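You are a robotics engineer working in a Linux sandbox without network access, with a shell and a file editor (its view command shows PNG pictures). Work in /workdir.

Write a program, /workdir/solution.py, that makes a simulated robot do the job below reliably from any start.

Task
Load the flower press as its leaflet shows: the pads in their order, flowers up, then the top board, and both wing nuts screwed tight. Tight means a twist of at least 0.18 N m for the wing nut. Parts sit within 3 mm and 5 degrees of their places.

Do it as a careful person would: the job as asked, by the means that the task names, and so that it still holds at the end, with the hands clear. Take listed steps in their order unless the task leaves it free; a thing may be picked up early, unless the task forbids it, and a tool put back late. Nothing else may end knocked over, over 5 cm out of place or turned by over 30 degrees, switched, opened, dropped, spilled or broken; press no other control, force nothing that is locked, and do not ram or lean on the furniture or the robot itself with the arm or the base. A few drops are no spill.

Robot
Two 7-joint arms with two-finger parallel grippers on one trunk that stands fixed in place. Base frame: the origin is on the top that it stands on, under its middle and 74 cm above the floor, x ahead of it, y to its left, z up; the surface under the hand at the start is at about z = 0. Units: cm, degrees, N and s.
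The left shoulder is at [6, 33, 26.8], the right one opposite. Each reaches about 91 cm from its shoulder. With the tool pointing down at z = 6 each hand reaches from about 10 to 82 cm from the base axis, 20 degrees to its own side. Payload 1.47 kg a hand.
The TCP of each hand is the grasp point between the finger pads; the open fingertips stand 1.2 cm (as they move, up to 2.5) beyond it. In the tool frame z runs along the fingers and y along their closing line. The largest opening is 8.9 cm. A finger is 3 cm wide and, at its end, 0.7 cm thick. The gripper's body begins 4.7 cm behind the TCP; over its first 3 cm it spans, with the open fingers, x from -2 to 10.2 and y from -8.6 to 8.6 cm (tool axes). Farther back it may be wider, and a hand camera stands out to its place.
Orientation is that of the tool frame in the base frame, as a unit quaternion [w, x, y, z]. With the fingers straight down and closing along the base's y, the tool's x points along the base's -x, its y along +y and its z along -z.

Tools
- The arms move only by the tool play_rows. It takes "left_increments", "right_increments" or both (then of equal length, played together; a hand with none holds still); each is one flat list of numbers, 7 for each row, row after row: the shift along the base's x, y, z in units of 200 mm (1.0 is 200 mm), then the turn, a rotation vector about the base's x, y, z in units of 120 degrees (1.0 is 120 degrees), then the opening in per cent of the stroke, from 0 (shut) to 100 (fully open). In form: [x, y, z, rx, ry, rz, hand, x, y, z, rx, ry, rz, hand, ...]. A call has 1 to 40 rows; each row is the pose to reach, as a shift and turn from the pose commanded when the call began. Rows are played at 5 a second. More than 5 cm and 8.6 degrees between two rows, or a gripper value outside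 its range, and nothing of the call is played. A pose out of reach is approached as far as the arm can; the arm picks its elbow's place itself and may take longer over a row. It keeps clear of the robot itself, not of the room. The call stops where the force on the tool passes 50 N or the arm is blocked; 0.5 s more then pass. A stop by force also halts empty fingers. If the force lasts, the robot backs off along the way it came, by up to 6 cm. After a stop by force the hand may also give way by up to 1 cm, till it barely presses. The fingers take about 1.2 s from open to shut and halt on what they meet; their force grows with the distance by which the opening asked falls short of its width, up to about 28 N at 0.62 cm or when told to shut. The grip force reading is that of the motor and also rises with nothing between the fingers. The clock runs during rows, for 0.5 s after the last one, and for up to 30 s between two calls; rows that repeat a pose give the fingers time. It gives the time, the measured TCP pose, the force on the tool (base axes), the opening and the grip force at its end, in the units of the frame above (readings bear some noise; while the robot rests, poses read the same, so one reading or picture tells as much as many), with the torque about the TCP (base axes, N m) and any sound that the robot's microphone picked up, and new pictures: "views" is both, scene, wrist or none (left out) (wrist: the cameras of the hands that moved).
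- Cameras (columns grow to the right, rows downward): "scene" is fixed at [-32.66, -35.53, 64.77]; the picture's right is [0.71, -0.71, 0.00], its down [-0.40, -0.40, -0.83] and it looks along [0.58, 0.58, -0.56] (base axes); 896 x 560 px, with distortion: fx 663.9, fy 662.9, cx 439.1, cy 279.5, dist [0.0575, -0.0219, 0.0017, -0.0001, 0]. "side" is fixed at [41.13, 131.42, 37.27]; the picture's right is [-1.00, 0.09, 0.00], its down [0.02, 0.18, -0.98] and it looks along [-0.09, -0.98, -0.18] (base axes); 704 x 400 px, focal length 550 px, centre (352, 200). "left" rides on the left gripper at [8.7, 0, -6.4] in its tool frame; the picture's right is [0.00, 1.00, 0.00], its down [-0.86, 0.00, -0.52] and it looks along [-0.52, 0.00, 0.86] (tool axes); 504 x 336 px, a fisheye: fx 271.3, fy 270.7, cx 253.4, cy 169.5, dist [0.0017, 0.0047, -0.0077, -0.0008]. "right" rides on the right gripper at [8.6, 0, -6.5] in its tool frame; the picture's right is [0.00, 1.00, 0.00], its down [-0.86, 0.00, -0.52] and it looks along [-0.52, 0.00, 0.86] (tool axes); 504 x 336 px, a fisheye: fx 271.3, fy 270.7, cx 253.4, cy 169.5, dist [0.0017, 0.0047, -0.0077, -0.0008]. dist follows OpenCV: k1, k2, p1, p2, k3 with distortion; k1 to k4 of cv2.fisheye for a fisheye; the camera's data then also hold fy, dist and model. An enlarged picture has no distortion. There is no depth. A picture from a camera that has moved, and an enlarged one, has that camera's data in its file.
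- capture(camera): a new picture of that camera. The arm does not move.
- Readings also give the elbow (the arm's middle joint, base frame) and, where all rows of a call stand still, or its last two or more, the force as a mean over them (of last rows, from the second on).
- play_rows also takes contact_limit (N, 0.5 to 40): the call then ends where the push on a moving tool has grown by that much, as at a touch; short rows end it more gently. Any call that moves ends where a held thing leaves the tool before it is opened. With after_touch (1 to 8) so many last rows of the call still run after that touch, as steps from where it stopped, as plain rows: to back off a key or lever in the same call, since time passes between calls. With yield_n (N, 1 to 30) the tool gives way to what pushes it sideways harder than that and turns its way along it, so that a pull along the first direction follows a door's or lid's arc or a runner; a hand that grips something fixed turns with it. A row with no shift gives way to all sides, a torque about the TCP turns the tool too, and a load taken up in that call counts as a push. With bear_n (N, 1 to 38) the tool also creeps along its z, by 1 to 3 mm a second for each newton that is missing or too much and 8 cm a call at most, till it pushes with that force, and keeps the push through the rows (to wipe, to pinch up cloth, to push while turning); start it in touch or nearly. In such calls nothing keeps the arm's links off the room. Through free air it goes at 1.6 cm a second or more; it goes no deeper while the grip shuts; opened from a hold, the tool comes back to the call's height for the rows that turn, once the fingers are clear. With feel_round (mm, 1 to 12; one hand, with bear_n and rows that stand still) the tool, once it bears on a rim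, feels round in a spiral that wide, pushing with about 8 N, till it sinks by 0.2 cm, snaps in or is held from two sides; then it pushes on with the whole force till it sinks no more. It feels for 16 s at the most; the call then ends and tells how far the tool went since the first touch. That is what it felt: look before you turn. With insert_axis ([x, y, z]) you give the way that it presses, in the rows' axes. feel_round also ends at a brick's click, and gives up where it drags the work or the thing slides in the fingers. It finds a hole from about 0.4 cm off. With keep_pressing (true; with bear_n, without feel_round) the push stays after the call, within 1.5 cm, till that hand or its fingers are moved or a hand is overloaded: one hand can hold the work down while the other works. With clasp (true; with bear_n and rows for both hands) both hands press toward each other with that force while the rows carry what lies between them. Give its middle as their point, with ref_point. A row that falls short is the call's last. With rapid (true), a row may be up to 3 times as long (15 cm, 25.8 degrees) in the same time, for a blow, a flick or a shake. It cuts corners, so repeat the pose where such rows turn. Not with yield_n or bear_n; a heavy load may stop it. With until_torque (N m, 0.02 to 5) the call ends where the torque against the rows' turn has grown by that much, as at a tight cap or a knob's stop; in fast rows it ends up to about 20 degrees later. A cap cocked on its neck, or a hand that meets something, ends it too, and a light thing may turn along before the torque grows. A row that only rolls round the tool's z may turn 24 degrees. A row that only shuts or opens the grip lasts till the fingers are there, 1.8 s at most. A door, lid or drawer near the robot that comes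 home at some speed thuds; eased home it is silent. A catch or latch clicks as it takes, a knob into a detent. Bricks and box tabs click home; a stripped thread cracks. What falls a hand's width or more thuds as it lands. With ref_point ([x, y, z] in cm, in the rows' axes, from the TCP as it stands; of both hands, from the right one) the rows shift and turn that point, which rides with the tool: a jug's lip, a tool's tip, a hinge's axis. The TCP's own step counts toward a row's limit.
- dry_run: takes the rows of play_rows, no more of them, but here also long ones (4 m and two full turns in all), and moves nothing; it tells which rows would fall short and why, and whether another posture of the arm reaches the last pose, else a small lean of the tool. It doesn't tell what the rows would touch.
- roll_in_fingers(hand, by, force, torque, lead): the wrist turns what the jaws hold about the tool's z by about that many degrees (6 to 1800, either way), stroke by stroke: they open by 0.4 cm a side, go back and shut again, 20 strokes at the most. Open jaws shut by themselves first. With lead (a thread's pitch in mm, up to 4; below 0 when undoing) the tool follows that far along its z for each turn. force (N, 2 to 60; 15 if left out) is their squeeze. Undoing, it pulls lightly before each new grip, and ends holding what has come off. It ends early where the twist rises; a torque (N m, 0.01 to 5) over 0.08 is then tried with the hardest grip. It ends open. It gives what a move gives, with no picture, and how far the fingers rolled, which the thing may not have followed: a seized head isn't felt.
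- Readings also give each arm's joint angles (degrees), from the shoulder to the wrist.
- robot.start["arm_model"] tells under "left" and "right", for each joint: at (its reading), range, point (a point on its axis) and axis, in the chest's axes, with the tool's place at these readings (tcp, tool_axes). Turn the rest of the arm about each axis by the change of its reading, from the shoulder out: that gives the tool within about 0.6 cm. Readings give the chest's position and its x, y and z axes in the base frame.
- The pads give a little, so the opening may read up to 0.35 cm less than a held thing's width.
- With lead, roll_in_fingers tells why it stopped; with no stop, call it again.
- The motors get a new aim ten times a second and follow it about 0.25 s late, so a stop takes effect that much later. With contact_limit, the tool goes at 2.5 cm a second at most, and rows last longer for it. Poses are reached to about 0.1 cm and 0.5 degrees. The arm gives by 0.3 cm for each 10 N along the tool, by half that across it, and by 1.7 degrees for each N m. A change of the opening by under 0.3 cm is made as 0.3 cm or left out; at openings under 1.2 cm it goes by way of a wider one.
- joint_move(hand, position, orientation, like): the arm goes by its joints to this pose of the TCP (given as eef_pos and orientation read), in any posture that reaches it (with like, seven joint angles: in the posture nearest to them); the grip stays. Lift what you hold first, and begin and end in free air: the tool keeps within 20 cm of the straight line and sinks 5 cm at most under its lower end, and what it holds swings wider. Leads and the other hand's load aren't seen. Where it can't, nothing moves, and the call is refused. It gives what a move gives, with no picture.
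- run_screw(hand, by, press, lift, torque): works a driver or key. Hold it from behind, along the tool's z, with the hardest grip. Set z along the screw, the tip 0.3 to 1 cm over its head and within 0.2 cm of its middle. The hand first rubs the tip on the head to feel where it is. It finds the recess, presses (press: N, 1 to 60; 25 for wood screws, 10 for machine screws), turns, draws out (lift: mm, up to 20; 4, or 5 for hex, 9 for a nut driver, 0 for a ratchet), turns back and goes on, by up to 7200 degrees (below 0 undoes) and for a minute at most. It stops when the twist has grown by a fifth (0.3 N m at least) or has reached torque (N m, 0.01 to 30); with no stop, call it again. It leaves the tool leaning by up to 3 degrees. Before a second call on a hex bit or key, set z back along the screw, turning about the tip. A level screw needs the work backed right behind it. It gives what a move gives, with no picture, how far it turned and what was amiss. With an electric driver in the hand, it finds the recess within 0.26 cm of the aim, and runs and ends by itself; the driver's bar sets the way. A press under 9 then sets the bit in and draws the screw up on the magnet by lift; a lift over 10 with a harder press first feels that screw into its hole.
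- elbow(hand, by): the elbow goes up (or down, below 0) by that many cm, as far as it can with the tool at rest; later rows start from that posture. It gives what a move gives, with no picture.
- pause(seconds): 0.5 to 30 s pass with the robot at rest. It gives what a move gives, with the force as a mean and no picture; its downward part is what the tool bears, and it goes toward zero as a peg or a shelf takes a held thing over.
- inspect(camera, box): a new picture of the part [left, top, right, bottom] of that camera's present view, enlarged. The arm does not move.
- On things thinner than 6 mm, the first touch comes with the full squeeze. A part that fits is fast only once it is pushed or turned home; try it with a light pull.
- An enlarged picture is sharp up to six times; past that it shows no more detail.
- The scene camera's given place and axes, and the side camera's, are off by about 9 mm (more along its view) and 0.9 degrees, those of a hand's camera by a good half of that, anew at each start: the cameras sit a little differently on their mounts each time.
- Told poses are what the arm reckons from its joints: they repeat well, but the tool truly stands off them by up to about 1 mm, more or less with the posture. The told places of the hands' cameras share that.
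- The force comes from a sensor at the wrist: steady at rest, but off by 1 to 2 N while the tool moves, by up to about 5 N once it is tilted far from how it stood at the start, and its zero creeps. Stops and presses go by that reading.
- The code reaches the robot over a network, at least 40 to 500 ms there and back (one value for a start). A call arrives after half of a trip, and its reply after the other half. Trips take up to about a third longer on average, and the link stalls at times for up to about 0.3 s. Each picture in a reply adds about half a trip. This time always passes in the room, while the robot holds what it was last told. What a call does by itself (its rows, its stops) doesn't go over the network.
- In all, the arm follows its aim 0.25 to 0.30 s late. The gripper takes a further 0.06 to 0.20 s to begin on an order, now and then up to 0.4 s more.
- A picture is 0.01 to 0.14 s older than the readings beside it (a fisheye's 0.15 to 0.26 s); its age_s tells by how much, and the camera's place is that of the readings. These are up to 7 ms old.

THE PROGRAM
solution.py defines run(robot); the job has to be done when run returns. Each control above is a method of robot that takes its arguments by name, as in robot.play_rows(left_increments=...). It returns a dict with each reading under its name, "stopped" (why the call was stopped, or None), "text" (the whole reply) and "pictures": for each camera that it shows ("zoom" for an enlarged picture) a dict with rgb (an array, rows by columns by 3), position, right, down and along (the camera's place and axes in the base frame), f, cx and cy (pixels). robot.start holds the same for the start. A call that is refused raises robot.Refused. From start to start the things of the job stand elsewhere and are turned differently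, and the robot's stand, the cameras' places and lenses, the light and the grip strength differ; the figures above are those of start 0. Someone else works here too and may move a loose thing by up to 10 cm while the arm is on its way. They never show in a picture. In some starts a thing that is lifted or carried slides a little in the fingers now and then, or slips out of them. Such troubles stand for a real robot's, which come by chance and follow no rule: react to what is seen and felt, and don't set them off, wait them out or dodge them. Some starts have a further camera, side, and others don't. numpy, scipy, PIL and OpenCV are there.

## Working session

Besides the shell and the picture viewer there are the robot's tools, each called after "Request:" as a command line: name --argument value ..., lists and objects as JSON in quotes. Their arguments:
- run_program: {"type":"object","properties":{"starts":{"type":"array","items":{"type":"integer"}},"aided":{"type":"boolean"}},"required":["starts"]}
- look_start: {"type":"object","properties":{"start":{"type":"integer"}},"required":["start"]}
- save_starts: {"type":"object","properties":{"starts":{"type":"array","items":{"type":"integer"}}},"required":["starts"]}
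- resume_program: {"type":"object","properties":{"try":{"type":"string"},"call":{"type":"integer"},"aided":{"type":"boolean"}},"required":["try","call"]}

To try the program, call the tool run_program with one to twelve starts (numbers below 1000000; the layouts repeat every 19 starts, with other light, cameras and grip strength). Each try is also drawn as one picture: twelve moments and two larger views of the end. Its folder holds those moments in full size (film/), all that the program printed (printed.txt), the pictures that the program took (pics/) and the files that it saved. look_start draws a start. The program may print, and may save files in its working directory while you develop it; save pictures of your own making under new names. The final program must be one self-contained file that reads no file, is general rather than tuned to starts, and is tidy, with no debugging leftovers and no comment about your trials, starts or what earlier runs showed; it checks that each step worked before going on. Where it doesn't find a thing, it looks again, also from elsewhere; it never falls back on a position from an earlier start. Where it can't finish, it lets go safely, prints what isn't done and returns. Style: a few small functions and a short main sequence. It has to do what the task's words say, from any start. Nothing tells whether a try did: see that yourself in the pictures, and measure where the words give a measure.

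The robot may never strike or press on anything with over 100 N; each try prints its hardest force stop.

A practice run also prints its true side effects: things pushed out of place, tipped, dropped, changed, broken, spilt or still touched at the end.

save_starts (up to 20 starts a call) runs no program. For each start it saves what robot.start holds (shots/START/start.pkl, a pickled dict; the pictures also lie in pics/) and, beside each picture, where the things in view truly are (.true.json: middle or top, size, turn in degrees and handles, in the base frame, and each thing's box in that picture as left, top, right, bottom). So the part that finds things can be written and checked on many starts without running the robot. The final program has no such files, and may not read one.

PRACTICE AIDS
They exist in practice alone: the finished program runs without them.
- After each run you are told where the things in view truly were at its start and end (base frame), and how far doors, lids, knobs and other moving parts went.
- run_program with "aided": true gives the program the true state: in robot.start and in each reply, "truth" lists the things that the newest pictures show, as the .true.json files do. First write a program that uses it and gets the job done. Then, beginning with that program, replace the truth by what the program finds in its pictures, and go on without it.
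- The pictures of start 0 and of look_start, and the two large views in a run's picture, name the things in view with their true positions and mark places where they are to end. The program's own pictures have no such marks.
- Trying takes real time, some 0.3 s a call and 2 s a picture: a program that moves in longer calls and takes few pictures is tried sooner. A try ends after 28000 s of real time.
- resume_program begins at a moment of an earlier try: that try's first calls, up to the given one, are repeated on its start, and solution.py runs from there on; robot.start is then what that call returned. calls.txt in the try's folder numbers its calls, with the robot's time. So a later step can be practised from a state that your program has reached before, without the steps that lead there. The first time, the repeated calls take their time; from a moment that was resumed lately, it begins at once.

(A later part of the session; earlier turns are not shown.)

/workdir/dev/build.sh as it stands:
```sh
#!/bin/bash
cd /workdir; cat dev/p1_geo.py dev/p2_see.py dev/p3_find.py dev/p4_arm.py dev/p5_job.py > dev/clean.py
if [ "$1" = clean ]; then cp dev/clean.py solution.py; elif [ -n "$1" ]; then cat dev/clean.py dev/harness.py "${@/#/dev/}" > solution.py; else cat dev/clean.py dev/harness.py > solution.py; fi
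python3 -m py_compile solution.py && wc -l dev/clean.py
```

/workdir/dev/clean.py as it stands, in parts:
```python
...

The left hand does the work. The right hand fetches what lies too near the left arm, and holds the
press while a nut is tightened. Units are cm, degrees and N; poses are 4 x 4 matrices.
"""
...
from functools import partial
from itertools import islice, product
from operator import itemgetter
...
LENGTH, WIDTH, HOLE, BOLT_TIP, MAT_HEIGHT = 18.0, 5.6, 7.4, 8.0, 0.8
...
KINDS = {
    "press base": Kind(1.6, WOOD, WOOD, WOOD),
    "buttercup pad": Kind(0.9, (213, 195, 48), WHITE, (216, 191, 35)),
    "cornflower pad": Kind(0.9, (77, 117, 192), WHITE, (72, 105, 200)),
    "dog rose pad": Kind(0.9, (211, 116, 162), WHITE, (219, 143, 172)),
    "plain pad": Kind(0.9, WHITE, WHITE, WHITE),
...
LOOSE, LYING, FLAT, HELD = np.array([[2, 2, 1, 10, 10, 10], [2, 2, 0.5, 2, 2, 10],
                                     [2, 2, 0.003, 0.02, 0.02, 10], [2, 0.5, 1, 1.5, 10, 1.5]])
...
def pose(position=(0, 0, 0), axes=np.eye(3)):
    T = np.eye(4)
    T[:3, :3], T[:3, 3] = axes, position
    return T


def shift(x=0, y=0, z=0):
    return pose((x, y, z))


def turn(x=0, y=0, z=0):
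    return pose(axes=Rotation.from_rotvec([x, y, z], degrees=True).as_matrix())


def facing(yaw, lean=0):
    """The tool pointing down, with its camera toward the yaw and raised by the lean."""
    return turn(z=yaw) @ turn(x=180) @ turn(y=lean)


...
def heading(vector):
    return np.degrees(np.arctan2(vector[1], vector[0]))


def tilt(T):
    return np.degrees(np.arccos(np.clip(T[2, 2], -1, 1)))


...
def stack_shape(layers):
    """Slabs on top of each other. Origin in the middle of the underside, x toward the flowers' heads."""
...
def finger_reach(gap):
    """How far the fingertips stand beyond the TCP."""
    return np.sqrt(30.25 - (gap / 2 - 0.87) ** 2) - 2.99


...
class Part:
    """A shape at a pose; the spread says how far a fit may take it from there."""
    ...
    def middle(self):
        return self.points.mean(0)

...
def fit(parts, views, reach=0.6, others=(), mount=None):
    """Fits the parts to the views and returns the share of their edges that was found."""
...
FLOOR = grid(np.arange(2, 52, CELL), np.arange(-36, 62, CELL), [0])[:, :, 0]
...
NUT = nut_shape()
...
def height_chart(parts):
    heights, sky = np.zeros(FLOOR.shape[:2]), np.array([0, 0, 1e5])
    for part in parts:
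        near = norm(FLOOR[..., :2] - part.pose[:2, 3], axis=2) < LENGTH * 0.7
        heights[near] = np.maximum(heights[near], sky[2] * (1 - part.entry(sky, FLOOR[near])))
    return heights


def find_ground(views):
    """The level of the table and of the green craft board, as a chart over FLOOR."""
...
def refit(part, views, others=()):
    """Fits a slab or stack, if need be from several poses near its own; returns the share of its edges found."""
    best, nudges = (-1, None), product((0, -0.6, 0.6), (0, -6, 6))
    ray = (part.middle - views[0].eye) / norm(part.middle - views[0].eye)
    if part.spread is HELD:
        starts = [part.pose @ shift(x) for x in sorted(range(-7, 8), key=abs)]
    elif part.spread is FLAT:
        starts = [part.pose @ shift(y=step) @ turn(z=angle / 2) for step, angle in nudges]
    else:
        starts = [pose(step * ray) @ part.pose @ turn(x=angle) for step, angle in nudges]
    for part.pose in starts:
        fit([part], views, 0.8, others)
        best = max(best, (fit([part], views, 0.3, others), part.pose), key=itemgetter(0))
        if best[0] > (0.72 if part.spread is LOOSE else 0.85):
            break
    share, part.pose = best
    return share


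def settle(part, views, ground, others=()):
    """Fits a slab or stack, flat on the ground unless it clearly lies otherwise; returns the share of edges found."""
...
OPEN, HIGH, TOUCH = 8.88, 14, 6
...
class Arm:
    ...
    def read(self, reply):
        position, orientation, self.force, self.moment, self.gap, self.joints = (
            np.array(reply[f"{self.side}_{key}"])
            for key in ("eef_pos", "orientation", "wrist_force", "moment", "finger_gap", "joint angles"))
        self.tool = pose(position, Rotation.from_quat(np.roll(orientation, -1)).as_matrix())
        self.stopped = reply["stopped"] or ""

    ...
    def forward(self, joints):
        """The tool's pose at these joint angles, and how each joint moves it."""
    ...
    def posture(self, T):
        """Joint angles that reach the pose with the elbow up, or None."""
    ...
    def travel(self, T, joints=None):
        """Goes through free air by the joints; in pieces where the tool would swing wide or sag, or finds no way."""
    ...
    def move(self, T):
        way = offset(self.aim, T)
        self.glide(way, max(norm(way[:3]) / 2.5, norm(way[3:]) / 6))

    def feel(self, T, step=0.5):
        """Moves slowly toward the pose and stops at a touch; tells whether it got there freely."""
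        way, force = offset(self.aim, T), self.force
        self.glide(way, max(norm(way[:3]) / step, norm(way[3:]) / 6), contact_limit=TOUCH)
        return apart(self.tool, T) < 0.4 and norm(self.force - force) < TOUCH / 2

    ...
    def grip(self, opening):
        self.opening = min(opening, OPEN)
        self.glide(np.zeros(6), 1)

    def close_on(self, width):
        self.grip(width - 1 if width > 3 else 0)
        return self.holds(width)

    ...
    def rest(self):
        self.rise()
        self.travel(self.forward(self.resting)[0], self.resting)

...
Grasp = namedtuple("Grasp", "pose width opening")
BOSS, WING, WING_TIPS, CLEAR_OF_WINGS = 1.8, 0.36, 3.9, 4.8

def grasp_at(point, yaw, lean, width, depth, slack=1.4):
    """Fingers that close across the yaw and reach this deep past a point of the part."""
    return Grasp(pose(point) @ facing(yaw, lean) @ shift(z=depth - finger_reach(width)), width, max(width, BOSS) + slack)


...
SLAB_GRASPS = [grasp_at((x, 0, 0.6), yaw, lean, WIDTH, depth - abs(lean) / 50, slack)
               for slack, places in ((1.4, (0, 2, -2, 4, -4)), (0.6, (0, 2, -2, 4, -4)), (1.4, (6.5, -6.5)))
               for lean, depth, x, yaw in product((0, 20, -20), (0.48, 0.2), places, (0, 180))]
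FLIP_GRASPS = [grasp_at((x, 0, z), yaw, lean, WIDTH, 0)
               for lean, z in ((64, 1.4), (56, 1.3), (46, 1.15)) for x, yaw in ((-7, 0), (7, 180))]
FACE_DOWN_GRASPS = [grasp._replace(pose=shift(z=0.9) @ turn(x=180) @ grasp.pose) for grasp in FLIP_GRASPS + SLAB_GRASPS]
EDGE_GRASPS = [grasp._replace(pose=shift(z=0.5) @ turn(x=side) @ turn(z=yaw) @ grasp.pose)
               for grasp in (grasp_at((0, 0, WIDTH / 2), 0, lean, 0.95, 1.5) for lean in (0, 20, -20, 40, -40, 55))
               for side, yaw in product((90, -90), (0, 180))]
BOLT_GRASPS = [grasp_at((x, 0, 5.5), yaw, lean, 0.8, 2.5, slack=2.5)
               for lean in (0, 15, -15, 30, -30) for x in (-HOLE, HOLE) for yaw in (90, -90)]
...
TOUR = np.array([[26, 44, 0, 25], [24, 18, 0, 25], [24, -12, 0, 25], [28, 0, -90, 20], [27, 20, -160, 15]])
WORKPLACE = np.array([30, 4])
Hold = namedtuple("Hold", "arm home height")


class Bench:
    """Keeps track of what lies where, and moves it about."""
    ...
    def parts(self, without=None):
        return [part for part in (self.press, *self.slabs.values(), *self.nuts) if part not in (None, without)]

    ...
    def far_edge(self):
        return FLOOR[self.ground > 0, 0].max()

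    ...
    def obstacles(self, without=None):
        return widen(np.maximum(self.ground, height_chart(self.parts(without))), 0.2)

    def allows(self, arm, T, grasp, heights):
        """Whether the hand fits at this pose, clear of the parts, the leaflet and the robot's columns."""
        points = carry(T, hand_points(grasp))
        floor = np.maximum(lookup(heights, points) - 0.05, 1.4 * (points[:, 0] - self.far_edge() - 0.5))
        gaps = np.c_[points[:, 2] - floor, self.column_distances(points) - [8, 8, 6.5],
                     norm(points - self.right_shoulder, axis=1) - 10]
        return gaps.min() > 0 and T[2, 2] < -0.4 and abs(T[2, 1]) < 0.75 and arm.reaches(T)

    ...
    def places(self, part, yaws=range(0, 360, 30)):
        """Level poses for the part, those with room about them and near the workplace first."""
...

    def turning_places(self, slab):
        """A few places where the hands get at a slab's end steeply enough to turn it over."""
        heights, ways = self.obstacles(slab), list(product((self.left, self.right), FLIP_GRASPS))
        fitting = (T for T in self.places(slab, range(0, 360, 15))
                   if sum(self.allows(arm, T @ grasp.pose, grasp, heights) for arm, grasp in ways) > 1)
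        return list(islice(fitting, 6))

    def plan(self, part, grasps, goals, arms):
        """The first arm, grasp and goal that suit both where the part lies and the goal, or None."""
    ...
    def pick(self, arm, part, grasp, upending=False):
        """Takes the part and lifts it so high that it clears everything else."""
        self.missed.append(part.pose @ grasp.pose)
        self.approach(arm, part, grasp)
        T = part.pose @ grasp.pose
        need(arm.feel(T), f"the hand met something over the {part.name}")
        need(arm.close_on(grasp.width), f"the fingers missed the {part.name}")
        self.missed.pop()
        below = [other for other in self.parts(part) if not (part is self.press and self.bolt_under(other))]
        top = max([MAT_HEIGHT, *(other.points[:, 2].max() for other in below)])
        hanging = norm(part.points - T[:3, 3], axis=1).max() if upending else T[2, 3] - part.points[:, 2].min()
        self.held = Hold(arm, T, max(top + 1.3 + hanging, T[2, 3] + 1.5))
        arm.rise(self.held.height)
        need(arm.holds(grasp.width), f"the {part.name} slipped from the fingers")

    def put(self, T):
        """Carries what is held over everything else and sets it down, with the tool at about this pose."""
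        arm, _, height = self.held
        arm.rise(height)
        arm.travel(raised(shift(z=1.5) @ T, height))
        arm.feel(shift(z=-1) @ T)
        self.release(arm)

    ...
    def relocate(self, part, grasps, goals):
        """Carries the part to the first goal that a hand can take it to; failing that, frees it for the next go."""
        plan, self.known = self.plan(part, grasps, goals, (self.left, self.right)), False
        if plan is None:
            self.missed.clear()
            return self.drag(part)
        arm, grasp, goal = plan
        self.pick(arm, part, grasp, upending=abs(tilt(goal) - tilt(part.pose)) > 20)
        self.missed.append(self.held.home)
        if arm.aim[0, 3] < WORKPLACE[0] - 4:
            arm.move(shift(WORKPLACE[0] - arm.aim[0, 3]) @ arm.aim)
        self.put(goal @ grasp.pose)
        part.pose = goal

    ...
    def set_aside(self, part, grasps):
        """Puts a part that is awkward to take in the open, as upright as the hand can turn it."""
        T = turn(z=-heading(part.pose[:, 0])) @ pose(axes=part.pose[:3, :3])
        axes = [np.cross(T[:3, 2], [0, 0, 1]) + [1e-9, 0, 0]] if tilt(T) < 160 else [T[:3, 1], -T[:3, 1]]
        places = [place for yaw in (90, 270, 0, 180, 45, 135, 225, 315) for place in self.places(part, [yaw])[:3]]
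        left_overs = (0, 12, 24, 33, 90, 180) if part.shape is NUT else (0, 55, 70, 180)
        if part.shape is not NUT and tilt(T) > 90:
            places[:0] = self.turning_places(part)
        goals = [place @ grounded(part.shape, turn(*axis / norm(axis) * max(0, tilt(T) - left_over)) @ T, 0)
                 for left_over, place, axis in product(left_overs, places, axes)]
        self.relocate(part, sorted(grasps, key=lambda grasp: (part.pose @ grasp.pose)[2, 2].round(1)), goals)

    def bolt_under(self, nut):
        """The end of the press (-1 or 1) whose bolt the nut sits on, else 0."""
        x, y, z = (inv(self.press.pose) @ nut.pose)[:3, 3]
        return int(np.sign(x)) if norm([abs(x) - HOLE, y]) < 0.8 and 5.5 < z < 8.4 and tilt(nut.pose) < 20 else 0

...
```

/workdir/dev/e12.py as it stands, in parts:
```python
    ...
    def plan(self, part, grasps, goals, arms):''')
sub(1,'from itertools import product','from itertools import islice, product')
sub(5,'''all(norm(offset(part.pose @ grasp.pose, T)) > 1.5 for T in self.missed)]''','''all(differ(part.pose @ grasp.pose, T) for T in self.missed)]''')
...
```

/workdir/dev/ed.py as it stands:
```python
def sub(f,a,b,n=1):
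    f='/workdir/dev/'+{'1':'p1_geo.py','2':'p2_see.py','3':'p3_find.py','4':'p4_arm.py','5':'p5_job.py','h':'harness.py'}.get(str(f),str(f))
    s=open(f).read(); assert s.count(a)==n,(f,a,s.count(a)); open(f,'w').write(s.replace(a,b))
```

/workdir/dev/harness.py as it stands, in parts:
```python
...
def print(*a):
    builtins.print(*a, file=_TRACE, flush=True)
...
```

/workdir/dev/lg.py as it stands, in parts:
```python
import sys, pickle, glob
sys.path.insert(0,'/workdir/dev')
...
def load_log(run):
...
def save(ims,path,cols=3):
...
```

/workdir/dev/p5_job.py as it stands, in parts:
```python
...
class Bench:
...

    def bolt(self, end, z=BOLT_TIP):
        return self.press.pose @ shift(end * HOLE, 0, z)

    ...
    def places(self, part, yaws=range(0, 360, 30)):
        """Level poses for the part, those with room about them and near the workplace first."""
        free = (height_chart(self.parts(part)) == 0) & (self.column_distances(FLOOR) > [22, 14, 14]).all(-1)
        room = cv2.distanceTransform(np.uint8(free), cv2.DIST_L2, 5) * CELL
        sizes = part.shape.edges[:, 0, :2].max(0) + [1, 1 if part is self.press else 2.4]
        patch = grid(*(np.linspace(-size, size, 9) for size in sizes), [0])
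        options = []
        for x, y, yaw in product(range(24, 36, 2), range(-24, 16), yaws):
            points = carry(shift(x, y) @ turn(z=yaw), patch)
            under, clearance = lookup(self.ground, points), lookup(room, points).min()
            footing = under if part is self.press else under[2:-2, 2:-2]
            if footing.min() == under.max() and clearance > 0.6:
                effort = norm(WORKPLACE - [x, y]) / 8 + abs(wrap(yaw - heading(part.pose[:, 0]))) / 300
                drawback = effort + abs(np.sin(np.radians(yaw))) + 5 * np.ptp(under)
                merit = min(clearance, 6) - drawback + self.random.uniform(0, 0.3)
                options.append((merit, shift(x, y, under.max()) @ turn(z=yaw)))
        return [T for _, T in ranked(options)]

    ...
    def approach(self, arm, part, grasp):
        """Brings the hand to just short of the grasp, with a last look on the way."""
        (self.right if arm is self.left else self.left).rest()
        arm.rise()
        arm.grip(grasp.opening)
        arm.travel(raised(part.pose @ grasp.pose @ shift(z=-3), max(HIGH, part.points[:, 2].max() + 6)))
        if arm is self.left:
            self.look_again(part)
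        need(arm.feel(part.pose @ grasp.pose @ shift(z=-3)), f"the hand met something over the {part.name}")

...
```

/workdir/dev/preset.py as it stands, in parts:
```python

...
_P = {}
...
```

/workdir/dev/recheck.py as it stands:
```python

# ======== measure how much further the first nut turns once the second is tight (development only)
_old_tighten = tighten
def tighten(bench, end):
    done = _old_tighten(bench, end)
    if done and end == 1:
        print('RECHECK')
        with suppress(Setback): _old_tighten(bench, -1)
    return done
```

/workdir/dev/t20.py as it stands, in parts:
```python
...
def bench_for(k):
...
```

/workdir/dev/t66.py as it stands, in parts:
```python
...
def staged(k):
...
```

```bash
cd /workdir/dev; cat > t67.py <<'E'
exec(open('/workdir/dev/t20.py').read().split("if __name__")[0])
b=bench_for(12)
for a in (b.left,b.right): print(a.side,a.model['range'].T, a.foot)
np.set_printoptions(precision=0)
for x,y,z in ((34,0,30),(40,0,30),(38,6,28),(40,0,24),(44,0,34)):
  for yaw in (0,-20,20):
    for roll in (0,90,-90,180):
        L=shift(x,y,z)@turn(z=yaw)@shift(y=2.3)@facing(-90,90)@turn(z=roll)
        Rr=shift(x,y,z)@turn(z=yaw)@shift(y=-2.3)@facing(90,90)@turn(z=-roll)
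        print((x,y,z),yaw,roll,L[:3,0],L[:3,2],b.left.posture(L),b.right.posture(Rr))
E
python3 t67.py; grep -n "452\.\|427\.\|399\.\|277\.\|253\.\|221\." ../runs/044_start88/calls.txt | head -20
```

```text
left [[-175. -116. -175.   -3. -175.  -95. -175.]
 [ 175.  118.  175.  181.  175.  178.  175.]] [ 6. 33.]
right [[-175.  -24. -175.   -3. -175.  -95. -175.]
 [ 175.  118.  175.  181.  175.  178.  175.]] [  6. -33.]
(34, 0, 30) 0 0 [ 0. -0.  1.] [ 0. -1. -0.] [  15.  -19.    0.  158.  101.   80. -139.] None
(34, 0, 30) 0 90 [-1. -0.  0.] [ 0. -1. -0.] [ 15. -19.   0. 158. 101.  80. 131.] None
(34, 0, 30) 0 -90 [1. 0. 0.] [ 0. -1. -0.] [ 15. -19.   0. 158. 101.  80. -49.] None
(34, 0, 30) 0 180 [-0.  0. -1.] [ 0. -1. -0.] [ 15. -19.   0. 158. 101.  80.  41.] None
(34, 0, 30) -20 0 [ 0. -0.  1.] [-0. -1. -0.] [  10.   -1.    0.  140.   83.   96. -139.] None
(34, 0, 30) -20 90 [-1.  0.  0.] [-0. -1. -0.] [ 10.  -1.   0. 140.  83.  96. 131.] None
(34, 0, 30) -20 -90 [ 1. -0.  0.] [-0. -1. -0.] [ 10.  -1.   0. 140.  83.  96. -49.] None
(34, 0, 30) -20 180 [-0.  0. -1.] [-0. -1. -0.] [ 10.  -1.   0. 140.  83.  96.  41.] None
(34, 0, 30) 20 0 [ 0. -0.  1.] [ 0. -1. -0.] [  32.  -37.    0.  169.  130.   54. -145.] [  10.   -1.    0.  140.   83.   96. -139.]
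(34, 0, 30) 20 90 [-1. -0.  0.] [ 0. -1. -0.] [ 21.   6.   0. 166. -50. -85. -84.] [ 10.  -1.   0. 140.  83.  96. 131.]
(34, 0, 30) 20 -90 [1. 0. 0.] [ 0. -1. -0.] [ 32. -37.   0. 169. 130.  54. -55.] [ 10.  -1.   0. 140.  83.  96. -49.]
(34, 0, 30) 20 180 [-0.  0. -1.] [ 0. -1. -0.] [ 32. -37.   0. 169. 130.  54.  35.] [ 10.  -1.   0. 140.  83.  96.  41.]
(40, 0, 30) 0 0 [ 0. -0.  1.] [ 0. -1. -0.] [  12.   -8.    0.  147.   99.   82. -140.] [  12.   -8.    0.  147.   99.   82. -140.]
(40, 0, 30) 0 90 [-1. -0.  0.] [ 0. -1. -0.] [ 12.  -8.   0. 147.  99.  82. 130.] [ 12.  -8.   0. 147.  99.  82. 130.]
(40, 0, 30) 0 -90 [1. 0. 0.] [ 0. -1. -0.] [ 12.  -8.   0. 147.  99.  82. -50.] [ 12.  -8.   0. 147.  99.  82. -50.]
(40, 0, 30) 0 180 [-0.  0. -1.] [ 0. -1. -0.] [ 12.  -8.   0. 147.  99.  82.  40.] [ 12.  -8.   0. 147.  99.  82.  40.]
(40, 0, 30) -20 0 [ 0. -0.  1.] [-0. -1. -0.] [   9.    9.    0.  128.   82.   98. -137.] None
(40, 0, 30) -20 90 [-1.  0.  0.] [-0. -1. -0.] [  9.   9.   0. 128.  82.  98. 133.] None
(40, 0, 30) -20 -90 [ 1. -0.  0.] [-0. -1. -0.] [  9.   8.   0. 128.  82.  98. -47.] None
(40, 0, 30) -20 180 [-0.  0. -1.] [-0. -1. -0.] [  9.   9.   0. 128.  82.  98.  43.] None
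(40, 0, 30) 20 0 [ 0. -0.  1.] [ 0. -1. -0.] [  24.  -23.    0.  159.  125.   62. -146.] [   9.    9.    0.  128.   82.   98. -137.]
(40, 0, 30) 20 90 [-1. -0.  0.] [ 0. -1. -0.] [ 15.  13.   0. 154. -55. -82. -79.] [  9.   9.   0. 128.  82.  98. 133.]
(40, 0, 30) 20 -90 [1. 0. 0.] [ 0. -1. -0.] [ 24. -23.   0. 159. 125.  62. -56.] [  9.   9.   0. 128.  82.  98. -47.]
(40, 0, 30) 20 180 [-0.  0. -1.] [ 0. -1. -0.] [ 24. -23.   0. 159. 125.  62.  34.] [  9.   9.   0. 128.  82.  98.  43.]
(38, 6, 28) 0 0 [ 0. -0.  1.] [ 0. -1. -0.] [   0.   -9.    0.  152.   90.   90. -143.] [  24.   -5.    0.  147.  109.   76. -144.]
(38, 6, 28) 0 90 [-1. -0.  0.] [ 0. -1. -0.] [  0.  -9.   0. 152.  90.  90. 127.] [ 24.  -5.   0. 147. 109.  76. 126.]
(38, 6, 28) 0 -90 [1. 0. 0.] [ 0. -1. -0.] [  0.  -9.   0. 152.  90.  90. -53.] [ 24.  -5.   0. 147. 109.  76. -54.]
(38, 6, 28) 0 180 [-0.  0. -1.] [ 0. -1. -0.] [  0.  -9.   0. 152.  90.  90.  37.] [ 24.  -5.   0. 147. 109.  76.  36.]
(38, 6, 28) -20 0 [ 0. -0.  1.] [-0. -1. -0.] [   0.    7.    0.  133.   74.  103. -142.] None
(38, 6, 28) -20 90 [-1.  0.  0.] [-0. -1. -0.] [  0.   7.   0. 133.  74. 103. 128.] None
(38, 6, 28) -20 -90 [ 1. -0.  0.] [-0. -1. -0.] [  0.   7.   0. 133.  74. 103. -52.] None
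(38, 6, 28) -20 180 [-0.  0. -1.] [-0. -1. -0.] [  0.   7.   0. 133.  74. 103.  38.] None
(38, 6, 28) 20 0 [ 0. -0.  1.] [ 0. -1. -0.] [  10.  -29.    0.  168.  113.   71. -143.] [  18.   10.    0.  129.   89.   91. -139.]
(38, 6, 28) 20 90 [-1. -0.  0.] [ 0. -1. -0.] [ 10. -29.   0. 168. 113.  71. 127.] [ 18.  10.   0. 129.  89.  91. 131.]
(38, 6, 28) 20 -90 [1. 0. 0.] [ 0. -1. -0.] [ 10. -29.   0. 168. 113.  71. -53.] [ 18.  10.   0. 129.  89.  91. -49.]
(38, 6, 28) 20 180 [-0.  0. -1.] [ 0. -1. -0.] [ 10. -29.   0. 168. 113.  71.  37.] [ 18.  10.   0. 129.  89.  91.  41.]
(40, 0, 24) 0 0 [ 0. -0.  1.] [ 0. -1. -0.] [  11.    2.    0.  147.  100.   84. -149.] [  11.    2.    0.  147.  100.   84. -149.]
(40, 0, 24) 0 90 [-1. -0.  0.] [ 0. -1. -0.] [ 11.   2.   0. 147. 100.  84. 121.] [ 11.   2.   0. 147. 100.  84. 121.]
(40, 0, 24) 0 -90 [1. 0. 0.] [ 0. -1. -0.] [ 11.   2.   0. 147. 100.  84. -59.] [ 11.   2.   0. 147. 100.  84. -59.]
(40, 0, 24) 0 180 [-0.  0. -1.] [ 0. -1. -0.] [ 11.   2.   0. 147. 100.  84.  31.] [ 11.   2.   0. 147. 100.  84.  31.]
(40, 0, 24) -20 0 [ 0. -0.  1.] [-0. -1. -0.] [   9.   16.    0.  128.   81.   96. -145.] [  22.  -11.    0.  161.  127.   70. -156.]
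(40, 0, 24) -20 90 [-1.  0.  0.] [-0. -1. -0.] [  9.  16.   0. 128.  81.  96. 125.] [ 22. -11.   0. 161. 127.  70. 114.]
(40, 0, 24) -20 -90 [ 1. -0.  0.] [-0. -1. -0.] [  9.  16.   0. 128.  81.  96. -55.] [ 22. -11.   0. 161. 128.  70. -66.]
(40, 0, 24) -20 180 [-0.  0. -1.] [-0. -1. -0.] [  9.  16.   0. 128.  81.  96.  35.] [ 22. -11.   0. 161. 127.  70.  24.]
(40, 0, 24) 20 0 [ 0. -0.  1.] [ 0. -1. -0.] [  22.  -11.    0.  161.  127.   70. -156.] [   9.   16.    0.  128.   81.   96. -145.]
(40, 0, 24) 20 90 [-1. -0.  0.] [ 0. -1. -0.] None [  9.  16.   0. 128.  81.  96. 125.]
(40, 0, 24) 20 -90 [1. 0. 0.] [ 0. -1. -0.] [ 22. -11.   0. 161. 127.  70. -66.] [  9.  16.   0. 128.  81.  96. -55.]
(40, 0, 24) 20 180 [-0.  0. -1.] [ 0. -1. -0.] [ 22. -11.   0. 161. 127.  70.  24.] [  9.  16.   0. 128.  81.  96.  35.]
(44, 0, 34) 0 0 [ 0. -0.  1.] [ 0. -1. -0.] [  11.   -6.    0.  138.   97.   82. -133.] [  11.   -6.    0.  138.   97.   82. -133.]
(44, 0, 34) 0 90 [-1. -0.  0.] [ 0. -1. -0.] [ 11.  -6.   0. 138.  97.  82. 137.] [ 11.  -6.   0. 138.  97.  82. 137.]
(44, 0, 34) 0 -90 [1. 0. 0.] [ 0. -1. -0.] [ 10.  -6.   0. 138.  97.  82. -43.] [ 11.  -6.   0. 138.  97.  82. -43.]
(44, 0, 34) 0 180 [-0.  0. -1.] [ 0. -1. -0.] [ 11.  -6.   0. 138.  97.  82.  47.] [ 11.  -6.   0. 138.  97.  82.  47.]
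(44, 0, 34) -20 0 [ 0. -0.  1.] [-0. -1. -0.] [   8.   11.    0.  118.   82.  100. -130.] None
(44, 0, 34) -20 90 [-1.  0.  0.] [-0. -1. -0.] [  8.  11.   0. 118.  82.  99. 140.] None
(44, 0, 34) -20 -90 [ 1. -0.  0.] [-0. -1. -0.] [  8.  11.   0. 118.  82.  99. -40.] None
(44, 0, 34) -20 180 [-0.  0. -1.] [-0. -1. -0.] [  8.  11.   0. 118.  82. 100.  50.] None
(44, 0, 34) 20 0 [ 0. -0.  1.] [ 0. -1. -0.] [  21.  -20.    0.  151.  120.   60. -139.] [   8.   11.    0.  118.   82.   99. -130.]
(44, 0, 34) 20 90 [-1. -0.  0.] [ 0. -1. -0.] [ 21. -20.   0. 151. 120.  60. 131.] [  8.  11.   0. 118.  82.  99. 140.]
(44, 0, 34) 20 -90 [1. 0. 0.] [ 0. -1. -0.] [ 21. -20.   0. 151. 120.  60. -49.] [  8.  11.   0. 118.  82.  99. -40.]
(44, 0, 34) 20 180 [-0.  0. -1.] [ 0. -1. -0.] [ 21. -20.   0. 151. 120.  60.  41.] [  8.  11.   0. 118.  82.  99.  50.]
104:104 221.5 s play_rows
124:124 253.6 s pause
131:131 277.0 s pause
132:132 277.3 s inspect
184:184 399.8 s play_rows
201:201 427.9 s pause
208:208 452.7 s pause
```

```bash
cd /workdir/dev; cat > e70.py <<'E'
from ed import sub
sub(1, "from itertools import islice, product", "from itertools import product")
sub(1, '''The left hand does the work. The right hand fetches what lies too near the left arm, and holds the
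press while a nut is tightened. Units are cm, degrees and N; poses are 4 x 4 matrices.''',
'''The left hand does the work. The right hand fetches what lies too near the left arm, helps to turn a slab
over, and holds the press while a nut is tightened. Units are cm, degrees and N; poses are 4 x 4 matrices.''')
sub(3, '''    for part.pose in starts:
        fit([part], views, 0.8, others)''', '''    for part.pose in starts + [part.pose @ shift(x) for x in (-1.3, 1.3)]:
        fit([part], views, 0.8, others)''')
sub(4, '''FLIP_GRASPS = [grasp_at((x, 0, z), yaw, lean, WIDTH, 0)
               for lean, z in ((64, 1.4), (56, 1.3), (46, 1.15)) for x, yaw in ((-7, 0), (7, 180))]
FACE_DOWN_GRASPS = [grasp._replace(pose=shift(z=0.9) @ turn(x=180) @ grasp.pose) for grasp in FLIP_GRASPS + SLAB_GRASPS]
EDGE_GRASPS = [grasp._replace(pose=shift(z=0.5) @ turn(x=side) @ turn(z=yaw) @ grasp.pose)
               for grasp in (grasp_at((0, 0, WIDTH / 2), 0, lean, 0.95, 1.5) for lean in (0, 20, -20, 40, -40, 55))
               for side, yaw in product((90, -90), (0, 180))]
''', '''FACE_DOWN_GRASPS = [grasp._replace(pose=shift(z=0.9) @ turn(x=180) @ grasp.pose) for grasp in SLAB_GRASPS]
PASSING_GRASPS = [grasp._replace(pose=grasp.pose @ shift(PASSING_OFFSET)) for grasp in FACE_DOWN_GRASPS[:2]]
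EDGE_GRASPS = [grasp._replace(pose=shift(z=0.5) @ turn(x=side) @ turn(z=yaw) @ grasp.pose)
               for grasp in (grasp_at((0, 0, WIDTH / 2), 0, lean, 0.95, 1.5) for lean in (0, 20, -20, 40, -40, 55))
               for side, yaw in product((90, -90), (0, 180))]
''')
sub(4, "BOSS, WING, WING_TIPS, CLEAR_OF_WINGS = 1.8, 0.36, 3.9, 4.8", "BOSS, WING, WING_TIPS, CLEAR_OF_WINGS, PASSING_OFFSET = 1.8, 0.36, 3.9, 4.8, 2.3")
sub(5, '''WORKPLACE = np.array([30, 4])
''', '''WORKPLACE = np.array([30, 4])
GIVING = shift(39, 2, 23) @ facing(-90, 90) @ turn(z=-90)
TAKING = GIVING @ shift(-2 * PASSING_OFFSET, 0, 2 * finger_reach(WIDTH) - 1) @ turn(y=180)
''')
sub(5, '''    def turning_places(self, slab):
        """A few places where the hands get at a slab's end steeply enough to turn it over."""
        heights, ways = self.obstacles(slab), list(product((self.left, self.right), FLIP_GRASPS))
        fitting = (T for T in self.places(slab, range(0, 360, 15))
                   if sum(self.allows(arm, T @ grasp.pose, grasp, heights) for arm, grasp in ways) > 1)
        return list(islice(fitting, 6))

''', '')
sub(5, '''        if part.shape is not NUT and tilt(T) > 90:
            places[:0] = self.turning_places(part)
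''', '')
sub(5, '''        self.held = Hold(arm, T, max(top + 1.3 + hanging, T[2, 3] + 1.5))
''', '''        sag = 0 if part is self.press else 0.3 * norm(part.middle[:2] - T[:2, 3])
        self.held = Hold(arm, T, max(top + 1.3 + hanging + sag, T[2, 3] + 1.5))
''')
sub(5, '''    def bolt_under(self, nut):''', '''    def turn_over(self, slab):
        """Passes a slab that lies face down to the right hand, which lays it back face up; tells if there was room."""
        left, right, heights = self.left, self.right, self.obstacles(slab)
        grasps = [grasp for grasp in PASSING_GRASPS if self.allows(right, slab.pose @ grasp.pose, grasp, heights)]
        plan, self.known = self.plan(slab, grasps, [slab.pose], [left]), False
        if plan is None:
            return False
        self.pick(left, slab, plan[1], upending=True)
        left.travel(GIVING)
        right.grip(OPEN)
        right.travel(TAKING @ shift(z=-5))
        holder, spare = (right, left) if right.feel(TAKING) and right.close_on(WIDTH) else (left, right)
        self.held = self.held._replace(arm=holder)
        spare.grip(OPEN)
        spare.move(spare.aim @ shift(z=-8))
        spare.rest()
        self.put(self.held.home)
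        return True

    def bolt_under(self, nut):''')
sub(5, '''        if plan is None:
            bench.set_aside(slab, SLAB_GRASPS + FACE_DOWN_GRASPS + EDGE_GRASPS)
            return False''', '''        if plan is None:
            if not bench.turn_over(slab):
                bench.set_aside(slab, SLAB_GRASPS + FACE_DOWN_GRASPS + EDGE_GRASPS)
            return False''')
E
python3 e70.py; sed -i 's/_old_tighten(bench, end)/_old_tighten(bench, end=end)/; s/_old_tighten(bench, -1)/_old_tighten(bench, end=-1)/' recheck.py; ./build.sh
cat > t68.py <<'E'
exec(open('/workdir/dev/t66.py').read().split("if __name__=='__main__'")[0])
def rel(self,part,grasps,goals):
    p=self.plan(part,grasps,goals,(self.left,self.right)); self.goal=p and p[2]
Bench.relocate=rel
class Done(Exception): pass
def pk(self,*a,**k): raise Done
Bench.pick=pk
for k in map(int,sys.argv[1:]):
    b=staged(k); out=[]; t=time.time()
    if k==0:
        for a,T in((b.left,GIVING),(b.right,TAKING)): print(T[:3],a.posture(T),a.posture(T@shift(z=-8)),a.forward(a.resting)[0][:3,3])
    for n in ORDER:
        if n in b.slabs:
            s=b.slabs[n]
            if n!='plain pad':
                s.pose=s.pose@shift(z=KINDS[n].thickness)@turn(x=180); res='FAIL'
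                for i in range(4):
                    try: b.turn_over(s)
                    except Done: res=str(i); break
                    b.set_aside(s,SLAB_GRASPS + FACE_DOWN_GRASPS + EDGE_GRASPS)
                    if b.goal is None: res='drag'; break
                    s.pose=b.goal
                out.append('%s:%s(%d,%d)'%(n[:4],res,*s.pose[:2,3]))
            b.slabs.pop(n)
        b.layers=b.layers+[n]; b.press.shape=stack_shape(b.layers)
    print(k,'%.0fs'%(time.time()-t),b.press.pose[:2,3],*out,flush=True)
E
(python3 t68.py 0 1 2 3 4 5 6 7 8 9 > /tmp/a.txt 2>&1 &  python3 t68.py 10 11 12 13 14 15 16 17 18 > /tmp/b.txt 2>&1; wait); cat /tmp/a.txt /tmp/b.txt
```

```text
1280 dev/clean.py
[[ 1. -0.  0. 39.]
 [ 0. -0. -1.  2.]
 [ 0.  1. -0. 23.]] [ 12.1   2.7   0.  148.2 100.6  84.1 -61.5] [ -3.3   1.7   0.  149.5  87.1  91.6 -61.3] [35.1 67.7 45. ]
[[-1.  -0.  -0.  34.4]
 [-0.  -0.   1.  -1.3]
 [-0.   1.   0.  23. ]] [ 15.7  -4.2   0.  156.3 103.9  82.8 117. ] [ -2.3  -5.9   0.  158.3  88.   91.1 117.5] [ 51.5 -33.   49.8]
0 5s [ 28. -23.] butt:0(33,8) corn:1(30,8) dog :0(33,17) top :0(38,-7)
1 14s [ 32. -16.] butt:0(38,18) corn:drag(38,45) dog :1(28,-1) top :0(38,9)
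2 7s [ 32. -24.] butt:0(33,7) corn:1(30,2) dog :0(33,16) top :0(36,-13)
3 5s [ 26. -22.] butt:0(33,9) corn:1(30,8) dog :0(33,18) top :0(34,-9)
4 61s [34. -8.] butt:0(38,19) corn:FAIL(34,-24) dog :0(38,28) top :0(38,10)
5 14s [ 34. -21.] butt:0(33,8) corn:1(34,13) dog :1(32,13) top :0(33,0)
6 6s [ 30. -14.] butt:0(37,12) corn:1(34,12) dog :0(37,21) top :0(34,2)
7 23s [ 32. -23.] butt:0(33,8) corn:1(30,7) dog :0(33,17) top :1(34,6)
8 51s [ 30. -11.] butt:0(37,23) corn:FAIL(34,-24) dog :FAIL(34,-24) top :0(36,7)
9 5s [ 34. -21.] butt:0(37,14) corn:1(34,13) dog :0(36,23) top :0(37,-2)
10 8s [ 32. -16.] butt:0(38,17) corn:drag(38,44) dog :0(38,26) top :0(35,2)
11 5s [ 34. -24.] butt:0(33,8) corn:1(28,8) dog :0(33,17) top :0(29,-7)
12 5s [ 34. -17.] butt:0(32,9) corn:1(32,8) dog :0(33,18) top :0(33,-3)
13 8s [ 26. -17.] butt:0(38,13) corn:drag(38,40) dog :0(38,22) top :0(38,4)
14 31s [ 32. -14.] butt:0(34,19) corn:FAIL(34,-24) dog :0(33,28) top :0(30,3)
15 52s [ 32. -14.] butt:0(38,23) corn:FAIL(32,-24) dog :FAIL(32,-24) top :0(37,5)
16 4s [ 30. -20.] butt:0(38,8) corn:1(34,8) dog :0(38,17) top :0(38,0)
17 53s [ 30. -12.] butt:0(38,24) corn:FAIL(34,-24) dog :FAIL(34,-24) top :0(31,7)
18 7s [ 34. -23.] butt:0(37,12) corn:1(28,7) dog :0(36,21) top :0(35,-5)
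```

```bash
cd /workdir/dev; grep -n "pic " ../runs/044_start88/trace.txt | awk '$3>399 && $3<430' ; cat > t69.py <<'E'
from lg import *
import time
L=load_log('044_start88'); views=[e['view'] for e in L if 400<e['clock']<428]; g=find_ground(views); print(len(views))
p=Part('press',stack_shape([BASE,ORDER[0]]),shift(34.04,-16.91)@turn(z=1),FLAT); t=time.time()
print(settle(p,views,g),p.pose[:3,3],heading(p.pose[:,0]),time.time()-t)
E
python3 t69.py
```

```text
219:   . 406.1 pic 36 look<survey
221:   . 410.9 pic 37 look<survey
224:   . 416.3 pic 38 look<survey
226:   . 421.4 pic 39 look<survey
229:   . 427.9 pic 40 look<survey
5
0.817810067563381 [ 32.71 -17.47  -0.  ] -3.1422276734803822 5.449263095855713
```

Request:
save_starts --starts '[88]'

```text
shots/88: start.pkl, pics/000_scene.true.json, pics/000_right.true.json, pics/000_left.true.json, pics/000_side.true.json
```

```bash
cd /workdir/dev; cat > e71.py <<'E'
from ed import sub
import re
s=open('p5_job.py').read()
a=s.index('    def turn_over(self, slab):'); b=s.index('    def bolt_under(self, nut):')
s=s[:a]+'''    def turn_over(self, slab):
        """Passes a slab that lies face down to the other hand, which lays it down face up; tells if there was room."""
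        plan, self.known = self.plan(slab, PASSING_GRASPS, [slab.pose], (self.left, self.right)), False
        if plan is None:
            return False
        giver, grasp, _ = plan
        taker, heights = self.other(giver), self.obstacles(slab)
        goals = (place @ SLAB_GRASPS[0].pose @ shift(PASSING_OFFSET) for place in self.places(slab))
        goal = next((T for T in goals if self.allows(taker, T, grasp, heights)), None)
        if goal is None:
            return False
        self.pick(giver, slab, grasp, upending=True)
        giver.travel(MEETING[giver.side])
        taker.grip(OPEN)
        taker.travel(MEETING[taker.side] @ shift(z=-5))
        if taker.feel(MEETING[taker.side]) and taker.close_on(WIDTH):
            self.held = Hold(taker, goal, self.held.height)
        spare = self.other(self.held.arm)
        spare.grip(OPEN)
        spare.move(spare.aim @ shift(z=-8))
        spare.rest()
        self.put(self.held.home)
        return True

'''+s[b:]
open('p5_job.py','w').write(s)
sub(5, '''GIVING = shift(39, 2, 23) @ facing(-90, 90) @ turn(z=-90)
TAKING = GIVING @ shift(-2 * PASSING_OFFSET, 0, 2 * finger_reach(WIDTH) - 1) @ turn(y=180)
''', '''MEETING = {side: shift(37, 0, 23) @ facing(yaw, 90) @ turn(z=-90) @ shift(PASSING_OFFSET, 0, 0.5 - finger_reach(WIDTH))
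           for side, yaw in (("left", -90), ("right", 90))}
''')
sub(5, '''    def bolt(self, end, z=BOLT_TIP):''', '''    def other(self, arm):
        return self.right if arm is self.left else self.left

    def bolt(self, end, z=BOLT_TIP):''')
sub(5, "(self.right if arm is self.left else self.left).rest()", "self.other(arm).rest()")
sub(5, '''        options = []
        for x, y, yaw in product(range(24, 36, 2), range(-24, 16), yaws):''', '''        area = (range(24, 36, 2), range(-24, 16)) if part is self.press else (range(18, 40, 2), range(-24, 36))
        options = []
        for x, y, yaw in product(*area, yaws):''')
E
python3 e71.py; ./build.sh; sed -i "s/((b.left,GIVING),(b.right,TAKING))/((b.left,MEETING['left']),(b.right,MEETING['right']))/" t68.py
(python3 t68.py 0 1 2 3 4 5 6 7 8 9 > /tmp/a.txt 2>&1 &  python3 t68.py 10 11 12 13 14 15 16 17 18 > /tmp/b.txt 2>&1; wait); cat /tmp/a.txt /tmp/b.txt; sed -n 180,186p ../runs/044_start88/calls.txt; sed -n 100,106p ../runs/044_start88/calls.txt
```

```text
1289 dev/clean.py
[[ 1.  -0.   0.  39.3]
 [ 0.  -0.  -1.   1.7]
 [ 0.   1.  -0.  23. ]] [ 12.7   3.3   0.  147.5 101.1  83.9 -61.4] [ -2.6   2.2   0.  149.   87.7  91.2 -61.2] [35.1 67.7 45. ]
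[[-1.   0.   0.  34.7]
 [ 0.   0.   1.  -1.7]
 [ 0.   1.  -0.  23. ]] [ 14.8  -3.8   0.  156.  103.1  83.2 116.9] [ -3.   -5.3   0.  157.7  87.3  91.4 117.6] [ 51.5 -33.   49.8]
0 3s [ 28. -23.] butt:0(33,8) corn:0(33,35) dog :0(33,17) top :0(38,-7)
1 4s [ 32. -16.] butt:0(38,18) corn:0(38,45) dog :0(17,-1) top :0(38,9)
2 3s [ 32. -24.] butt:0(33,7) corn:0(34,34) dog :0(33,16) top :0(36,-13)
3 4s [ 26. -22.] butt:0(33,9) corn:0(32,36) dog :0(33,18) top :0(34,-9)
4 4s [34. -8.] butt:0(38,19) corn:0(38,46) dog :0(38,28) top :0(38,10)
5 4s [ 34. -21.] butt:0(33,8) corn:0(33,35) dog :0(14,18) top :0(33,0)
6 4s [ 30. -14.] butt:0(37,12) corn:0(37,39) dog :0(37,21) top :0(34,2)
7 4s [ 32. -23.] butt:0(33,8) corn:0(34,37) dog :0(33,17) top :0(31,-8)
8 4s [ 30. -11.] butt:0(37,23) corn:0(37,50) dog :0(37,32) top :0(36,7)
9 4s [ 34. -21.] butt:0(37,14) corn:0(36,41) dog :0(36,23) top :0(37,-2)
10 3s [ 32. -16.] butt:0(38,17) corn:0(38,44) dog :0(38,26) top :0(35,2)
11 4s [ 34. -24.] butt:0(33,8) corn:0(33,35) dog :0(33,17) top :0(29,-7)
12 3s [ 34. -17.] butt:0(32,9) corn:0(33,36) dog :0(33,18) top :0(33,-3)
13 14s [ 26. -17.] butt:drag(38,13) corn:drag(38,40) dog :0(38,22) top :0(38,4)
14 4s [ 32. -14.] butt:0(34,19) corn:0(33,46) dog :0(33,28) top :0(30,3)
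15 4s [ 32. -14.] butt:0(38,23) corn:0(38,50) dog :0(38,32) top :0(37,5)
16 4s [ 30. -20.] butt:0(38,8) corn:0(38,35) dog :0(38,17) top :0(38,0)
17 4s [ 30. -12.] butt:0(38,24) corn:0(37,51) dog :0(37,33) top :0(31,7)
18 3s [ 34. -23.] butt:0(37,12) corn:0(36,39) dog :0(36,21) top :0(35,-5)
180 388.1 s joint_move
181 391.6 s joint_move
182 396.4 s play_rows
183 397.9 s play_rows
184 399.8 s play_rows
185 402.5 s joint_move
186 404.7 s joint_move
100 214.3 s capture
101 216.4 s play_rows
102 218.9 s play_rows
103 220.4 s play_rows
104 221.5 s play_rows
105 223.5 s joint_move
106 225.2 s joint_move
```

```bash
cd /workdir/dev; cat > t70.py <<'E'
exec(open('/workdir/dev/t66.py').read().split("if __name__=='__main__'")[0])
b=staged(13)
for p in b.parts(): print(p.name,p.pose[:3,3],heading(p.pose[:,0]))
print(b.far_edge(), FLOOR[b.ground>0].min(0))
s=b.slabs['buttercup pad']; print(len(b.places(s)))
from PIL import Image
h=np.maximum(b.ground,height_chart(b.parts())); Image.fromarray(np.uint8(np.clip(h*80,0,255))[::-1,::-1]).resize((980,500)).save('/tmp/h.png')
E
python3 t70.py
```

```text
press [ 26. -17.   0.] -59.999999999999986
buttercup pad [38.7 13.4  0.9] 0.0
cornflower pad [38.7 40.4  0.9] 0.0
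dog rose pad [38.7 22.4  0.9] 0.0
plain pad [38.7 31.4  0.9] 0.0
top board [38.7  4.4  0.8] 0.0
wing nut [27.1 11.4  0.8] -79.0
wing nut [ 34.7 -10.4   0. ] -61.0
48.40000000000004 [19.2  0.4  0. ]
0
```

View /tmp/h.png

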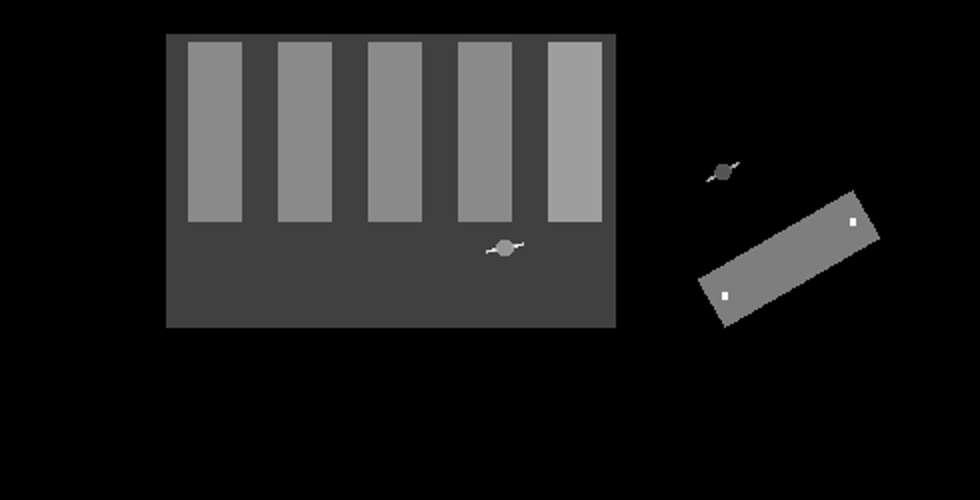

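```bash
cd /workdir/dev; cat > e72.py <<'E'
from ed import sub
sub(5, '''        area = (range(24, 36, 2), range(-24, 16)) if part is self.press else (range(18, 40, 2), range(-24, 36))
        options = []
        for x, y, yaw in product(*area, yaws):''', '''        farthest, nearest, leftmost = (34, 23, 16) if part is self.press else (self.far_edge() - 9.5, 17, 36)
        options = []
        for x, y, yaw in product(np.arange(farthest, nearest, -2), range(-24, leftmost), yaws):''')
E
python3 e72.py; ./build.sh preset.py; (python3 t68.py 0 1 2 3 4 5 6 7 8 9 > /tmp/a.txt 2>&1 &  python3 t68.py 10 11 12 13 14 15 16 17 18 > /tmp/b.txt 2>&1; wait); cat /tmp/a.txt /tmp/b.txt | grep -v "^ *\["
echo "dict(start=88,layers=2,press=(34.0,-16.9,0,1),mount=[0.39,0.42,-0.85,0.18,0,-0.38],skip=2,steps=1)" > preset.txt
```

```text
1289 dev/clean.py
0 3s [ 28. -23.] butt:0(33,8) corn:0(33,35) dog :0(33,17) top :0(38,-7)
1 3s [ 32. -16.] butt:0(38,18) corn:0(38,45) dog :0(17,-1) top :0(38,9)
2 3s [ 32. -24.] butt:0(33,7) corn:0(34,34) dog :0(33,16) top :0(36,-13)
3 2s [ 26. -22.] butt:0(33,9) corn:0(32,36) dog :0(33,18) top :0(34,-9)
4 3s [ 32. -12.] butt:0(38,19) corn:0(38,46) dog :0(38,28) top :0(38,10)
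5 3s [ 34. -21.] butt:0(33,8) corn:0(33,35) dog :0(14,18) top :0(33,0)
6 3s [ 30. -14.] butt:0(37,12) corn:0(37,39) dog :0(37,21) top :0(34,2)
7 3s [ 32. -23.] butt:0(33,8) corn:0(34,37) dog :0(33,17) top :0(31,-8)
8 3s [ 30. -11.] butt:0(37,23) corn:0(37,50) dog :0(37,32) top :0(36,7)
9 2s [ 34. -21.] butt:0(37,14) corn:0(36,41) dog :0(36,23) top :0(37,-2)
10 4s [ 32. -16.] butt:0(38,17) corn:0(38,44) dog :0(38,26) top :0(35,2)
11 3s [ 34. -24.] butt:0(33,8) corn:0(33,35) dog :0(33,17) top :0(29,-7)
12 3s [ 34. -17.] butt:0(32,9) corn:0(33,36) dog :0(33,18) top :0(33,-3)
13 3s [ 26. -17.] butt:0(38,13) corn:0(38,40) dog :0(38,22) top :0(38,4)
14 3s [ 34. -14.] butt:0(34,19) corn:0(33,46) dog :0(33,28) top :0(30,3)
15 4s [ 32. -14.] butt:0(38,23) corn:0(38,50) dog :0(38,32) top :0(37,5)
16 3s [ 30. -20.] butt:0(38,8) corn:0(38,35) dog :0(38,17) top :0(38,0)
17 3s [ 32. -12.] butt:0(38,24) corn:0(37,51) dog :0(37,33) top :0(31,7)
18 3s [ 34. -23.] butt:0(37,12) corn:0(36,39) dog :0(36,21) top :0(35,-5)
```

Request:
resume_program --try "044_start88" --call 104 --aided true

```text
start 88: the program ran to its end; ended at 614 s after 176 calls; force stops 0; side effects: none; picture: runs/046_start88/film.png
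truly, at the start (base frame, cm): press base middle [13.1, 18.4, 4.6], turned -11.0 degrees; buttercup pad middle [32.8, 9.0, 1.3], turned -1.0 degrees; cornflower pad middle [33.4, 36.0, 1.3], turned -1.0 degrees; dog rose pad middle [33.0, 18.0, 1.3], turned -1.0 degrees; plain pad middle [33.2, 27.0, 1.3], turned -1.0 degrees; top board middle [33.7, -3.1, 1.4], turned 7.0 degrees; wing nut middle [18.5, 10.0, 1.9], turned 36.0 degrees; wing nut middle [17.6, -9.0, 1.1], turned 57.0 degrees; leaflet middle [55.4, 17.9, 13.3], turned -90.0 degrees; craft board middle [28.1, 18.5, 0.4], turned -91.0 degrees; welcome sign middle [61.7, -21.4, 2.5], turned -90.0 degrees
truly, at the end (base frame, cm): press base middle [34.1, -17.1, 4.0], turned 1.0 degrees; buttercup pad middle [34.1, -17.1, 2.1], turned 1.0 degrees; cornflower pad middle [34.1, -17.1, 3.0], turned 1.0 degrees; dog rose pad middle [33.0, 18.0, 1.3], turned -1.0 degrees; plain pad middle [33.2, 27.0, 1.3], turned -1.0 degrees; top board middle [33.7, -3.1, 1.4], turned 7.0 degrees; wing nut middle [18.5, 10.0, 1.9], turned 36.0 degrees; wing nut middle [17.6, -9.0, 1.1], turned 57.0 degrees; welcome sign middle [61.7, -21.4, 2.5], turned -90.0 degrees; craft board middle [28.1, 18.5, 0.4], turned -91.0 degrees; ironing basket middle [51.7, -51.1, 4.5], turned 0.0 degrees; leaflet middle [55.4, 17.9, 13.3], turned -90.0 degrees
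613:Not done: clock cap | 613:clock 613.2 cpu 77
```

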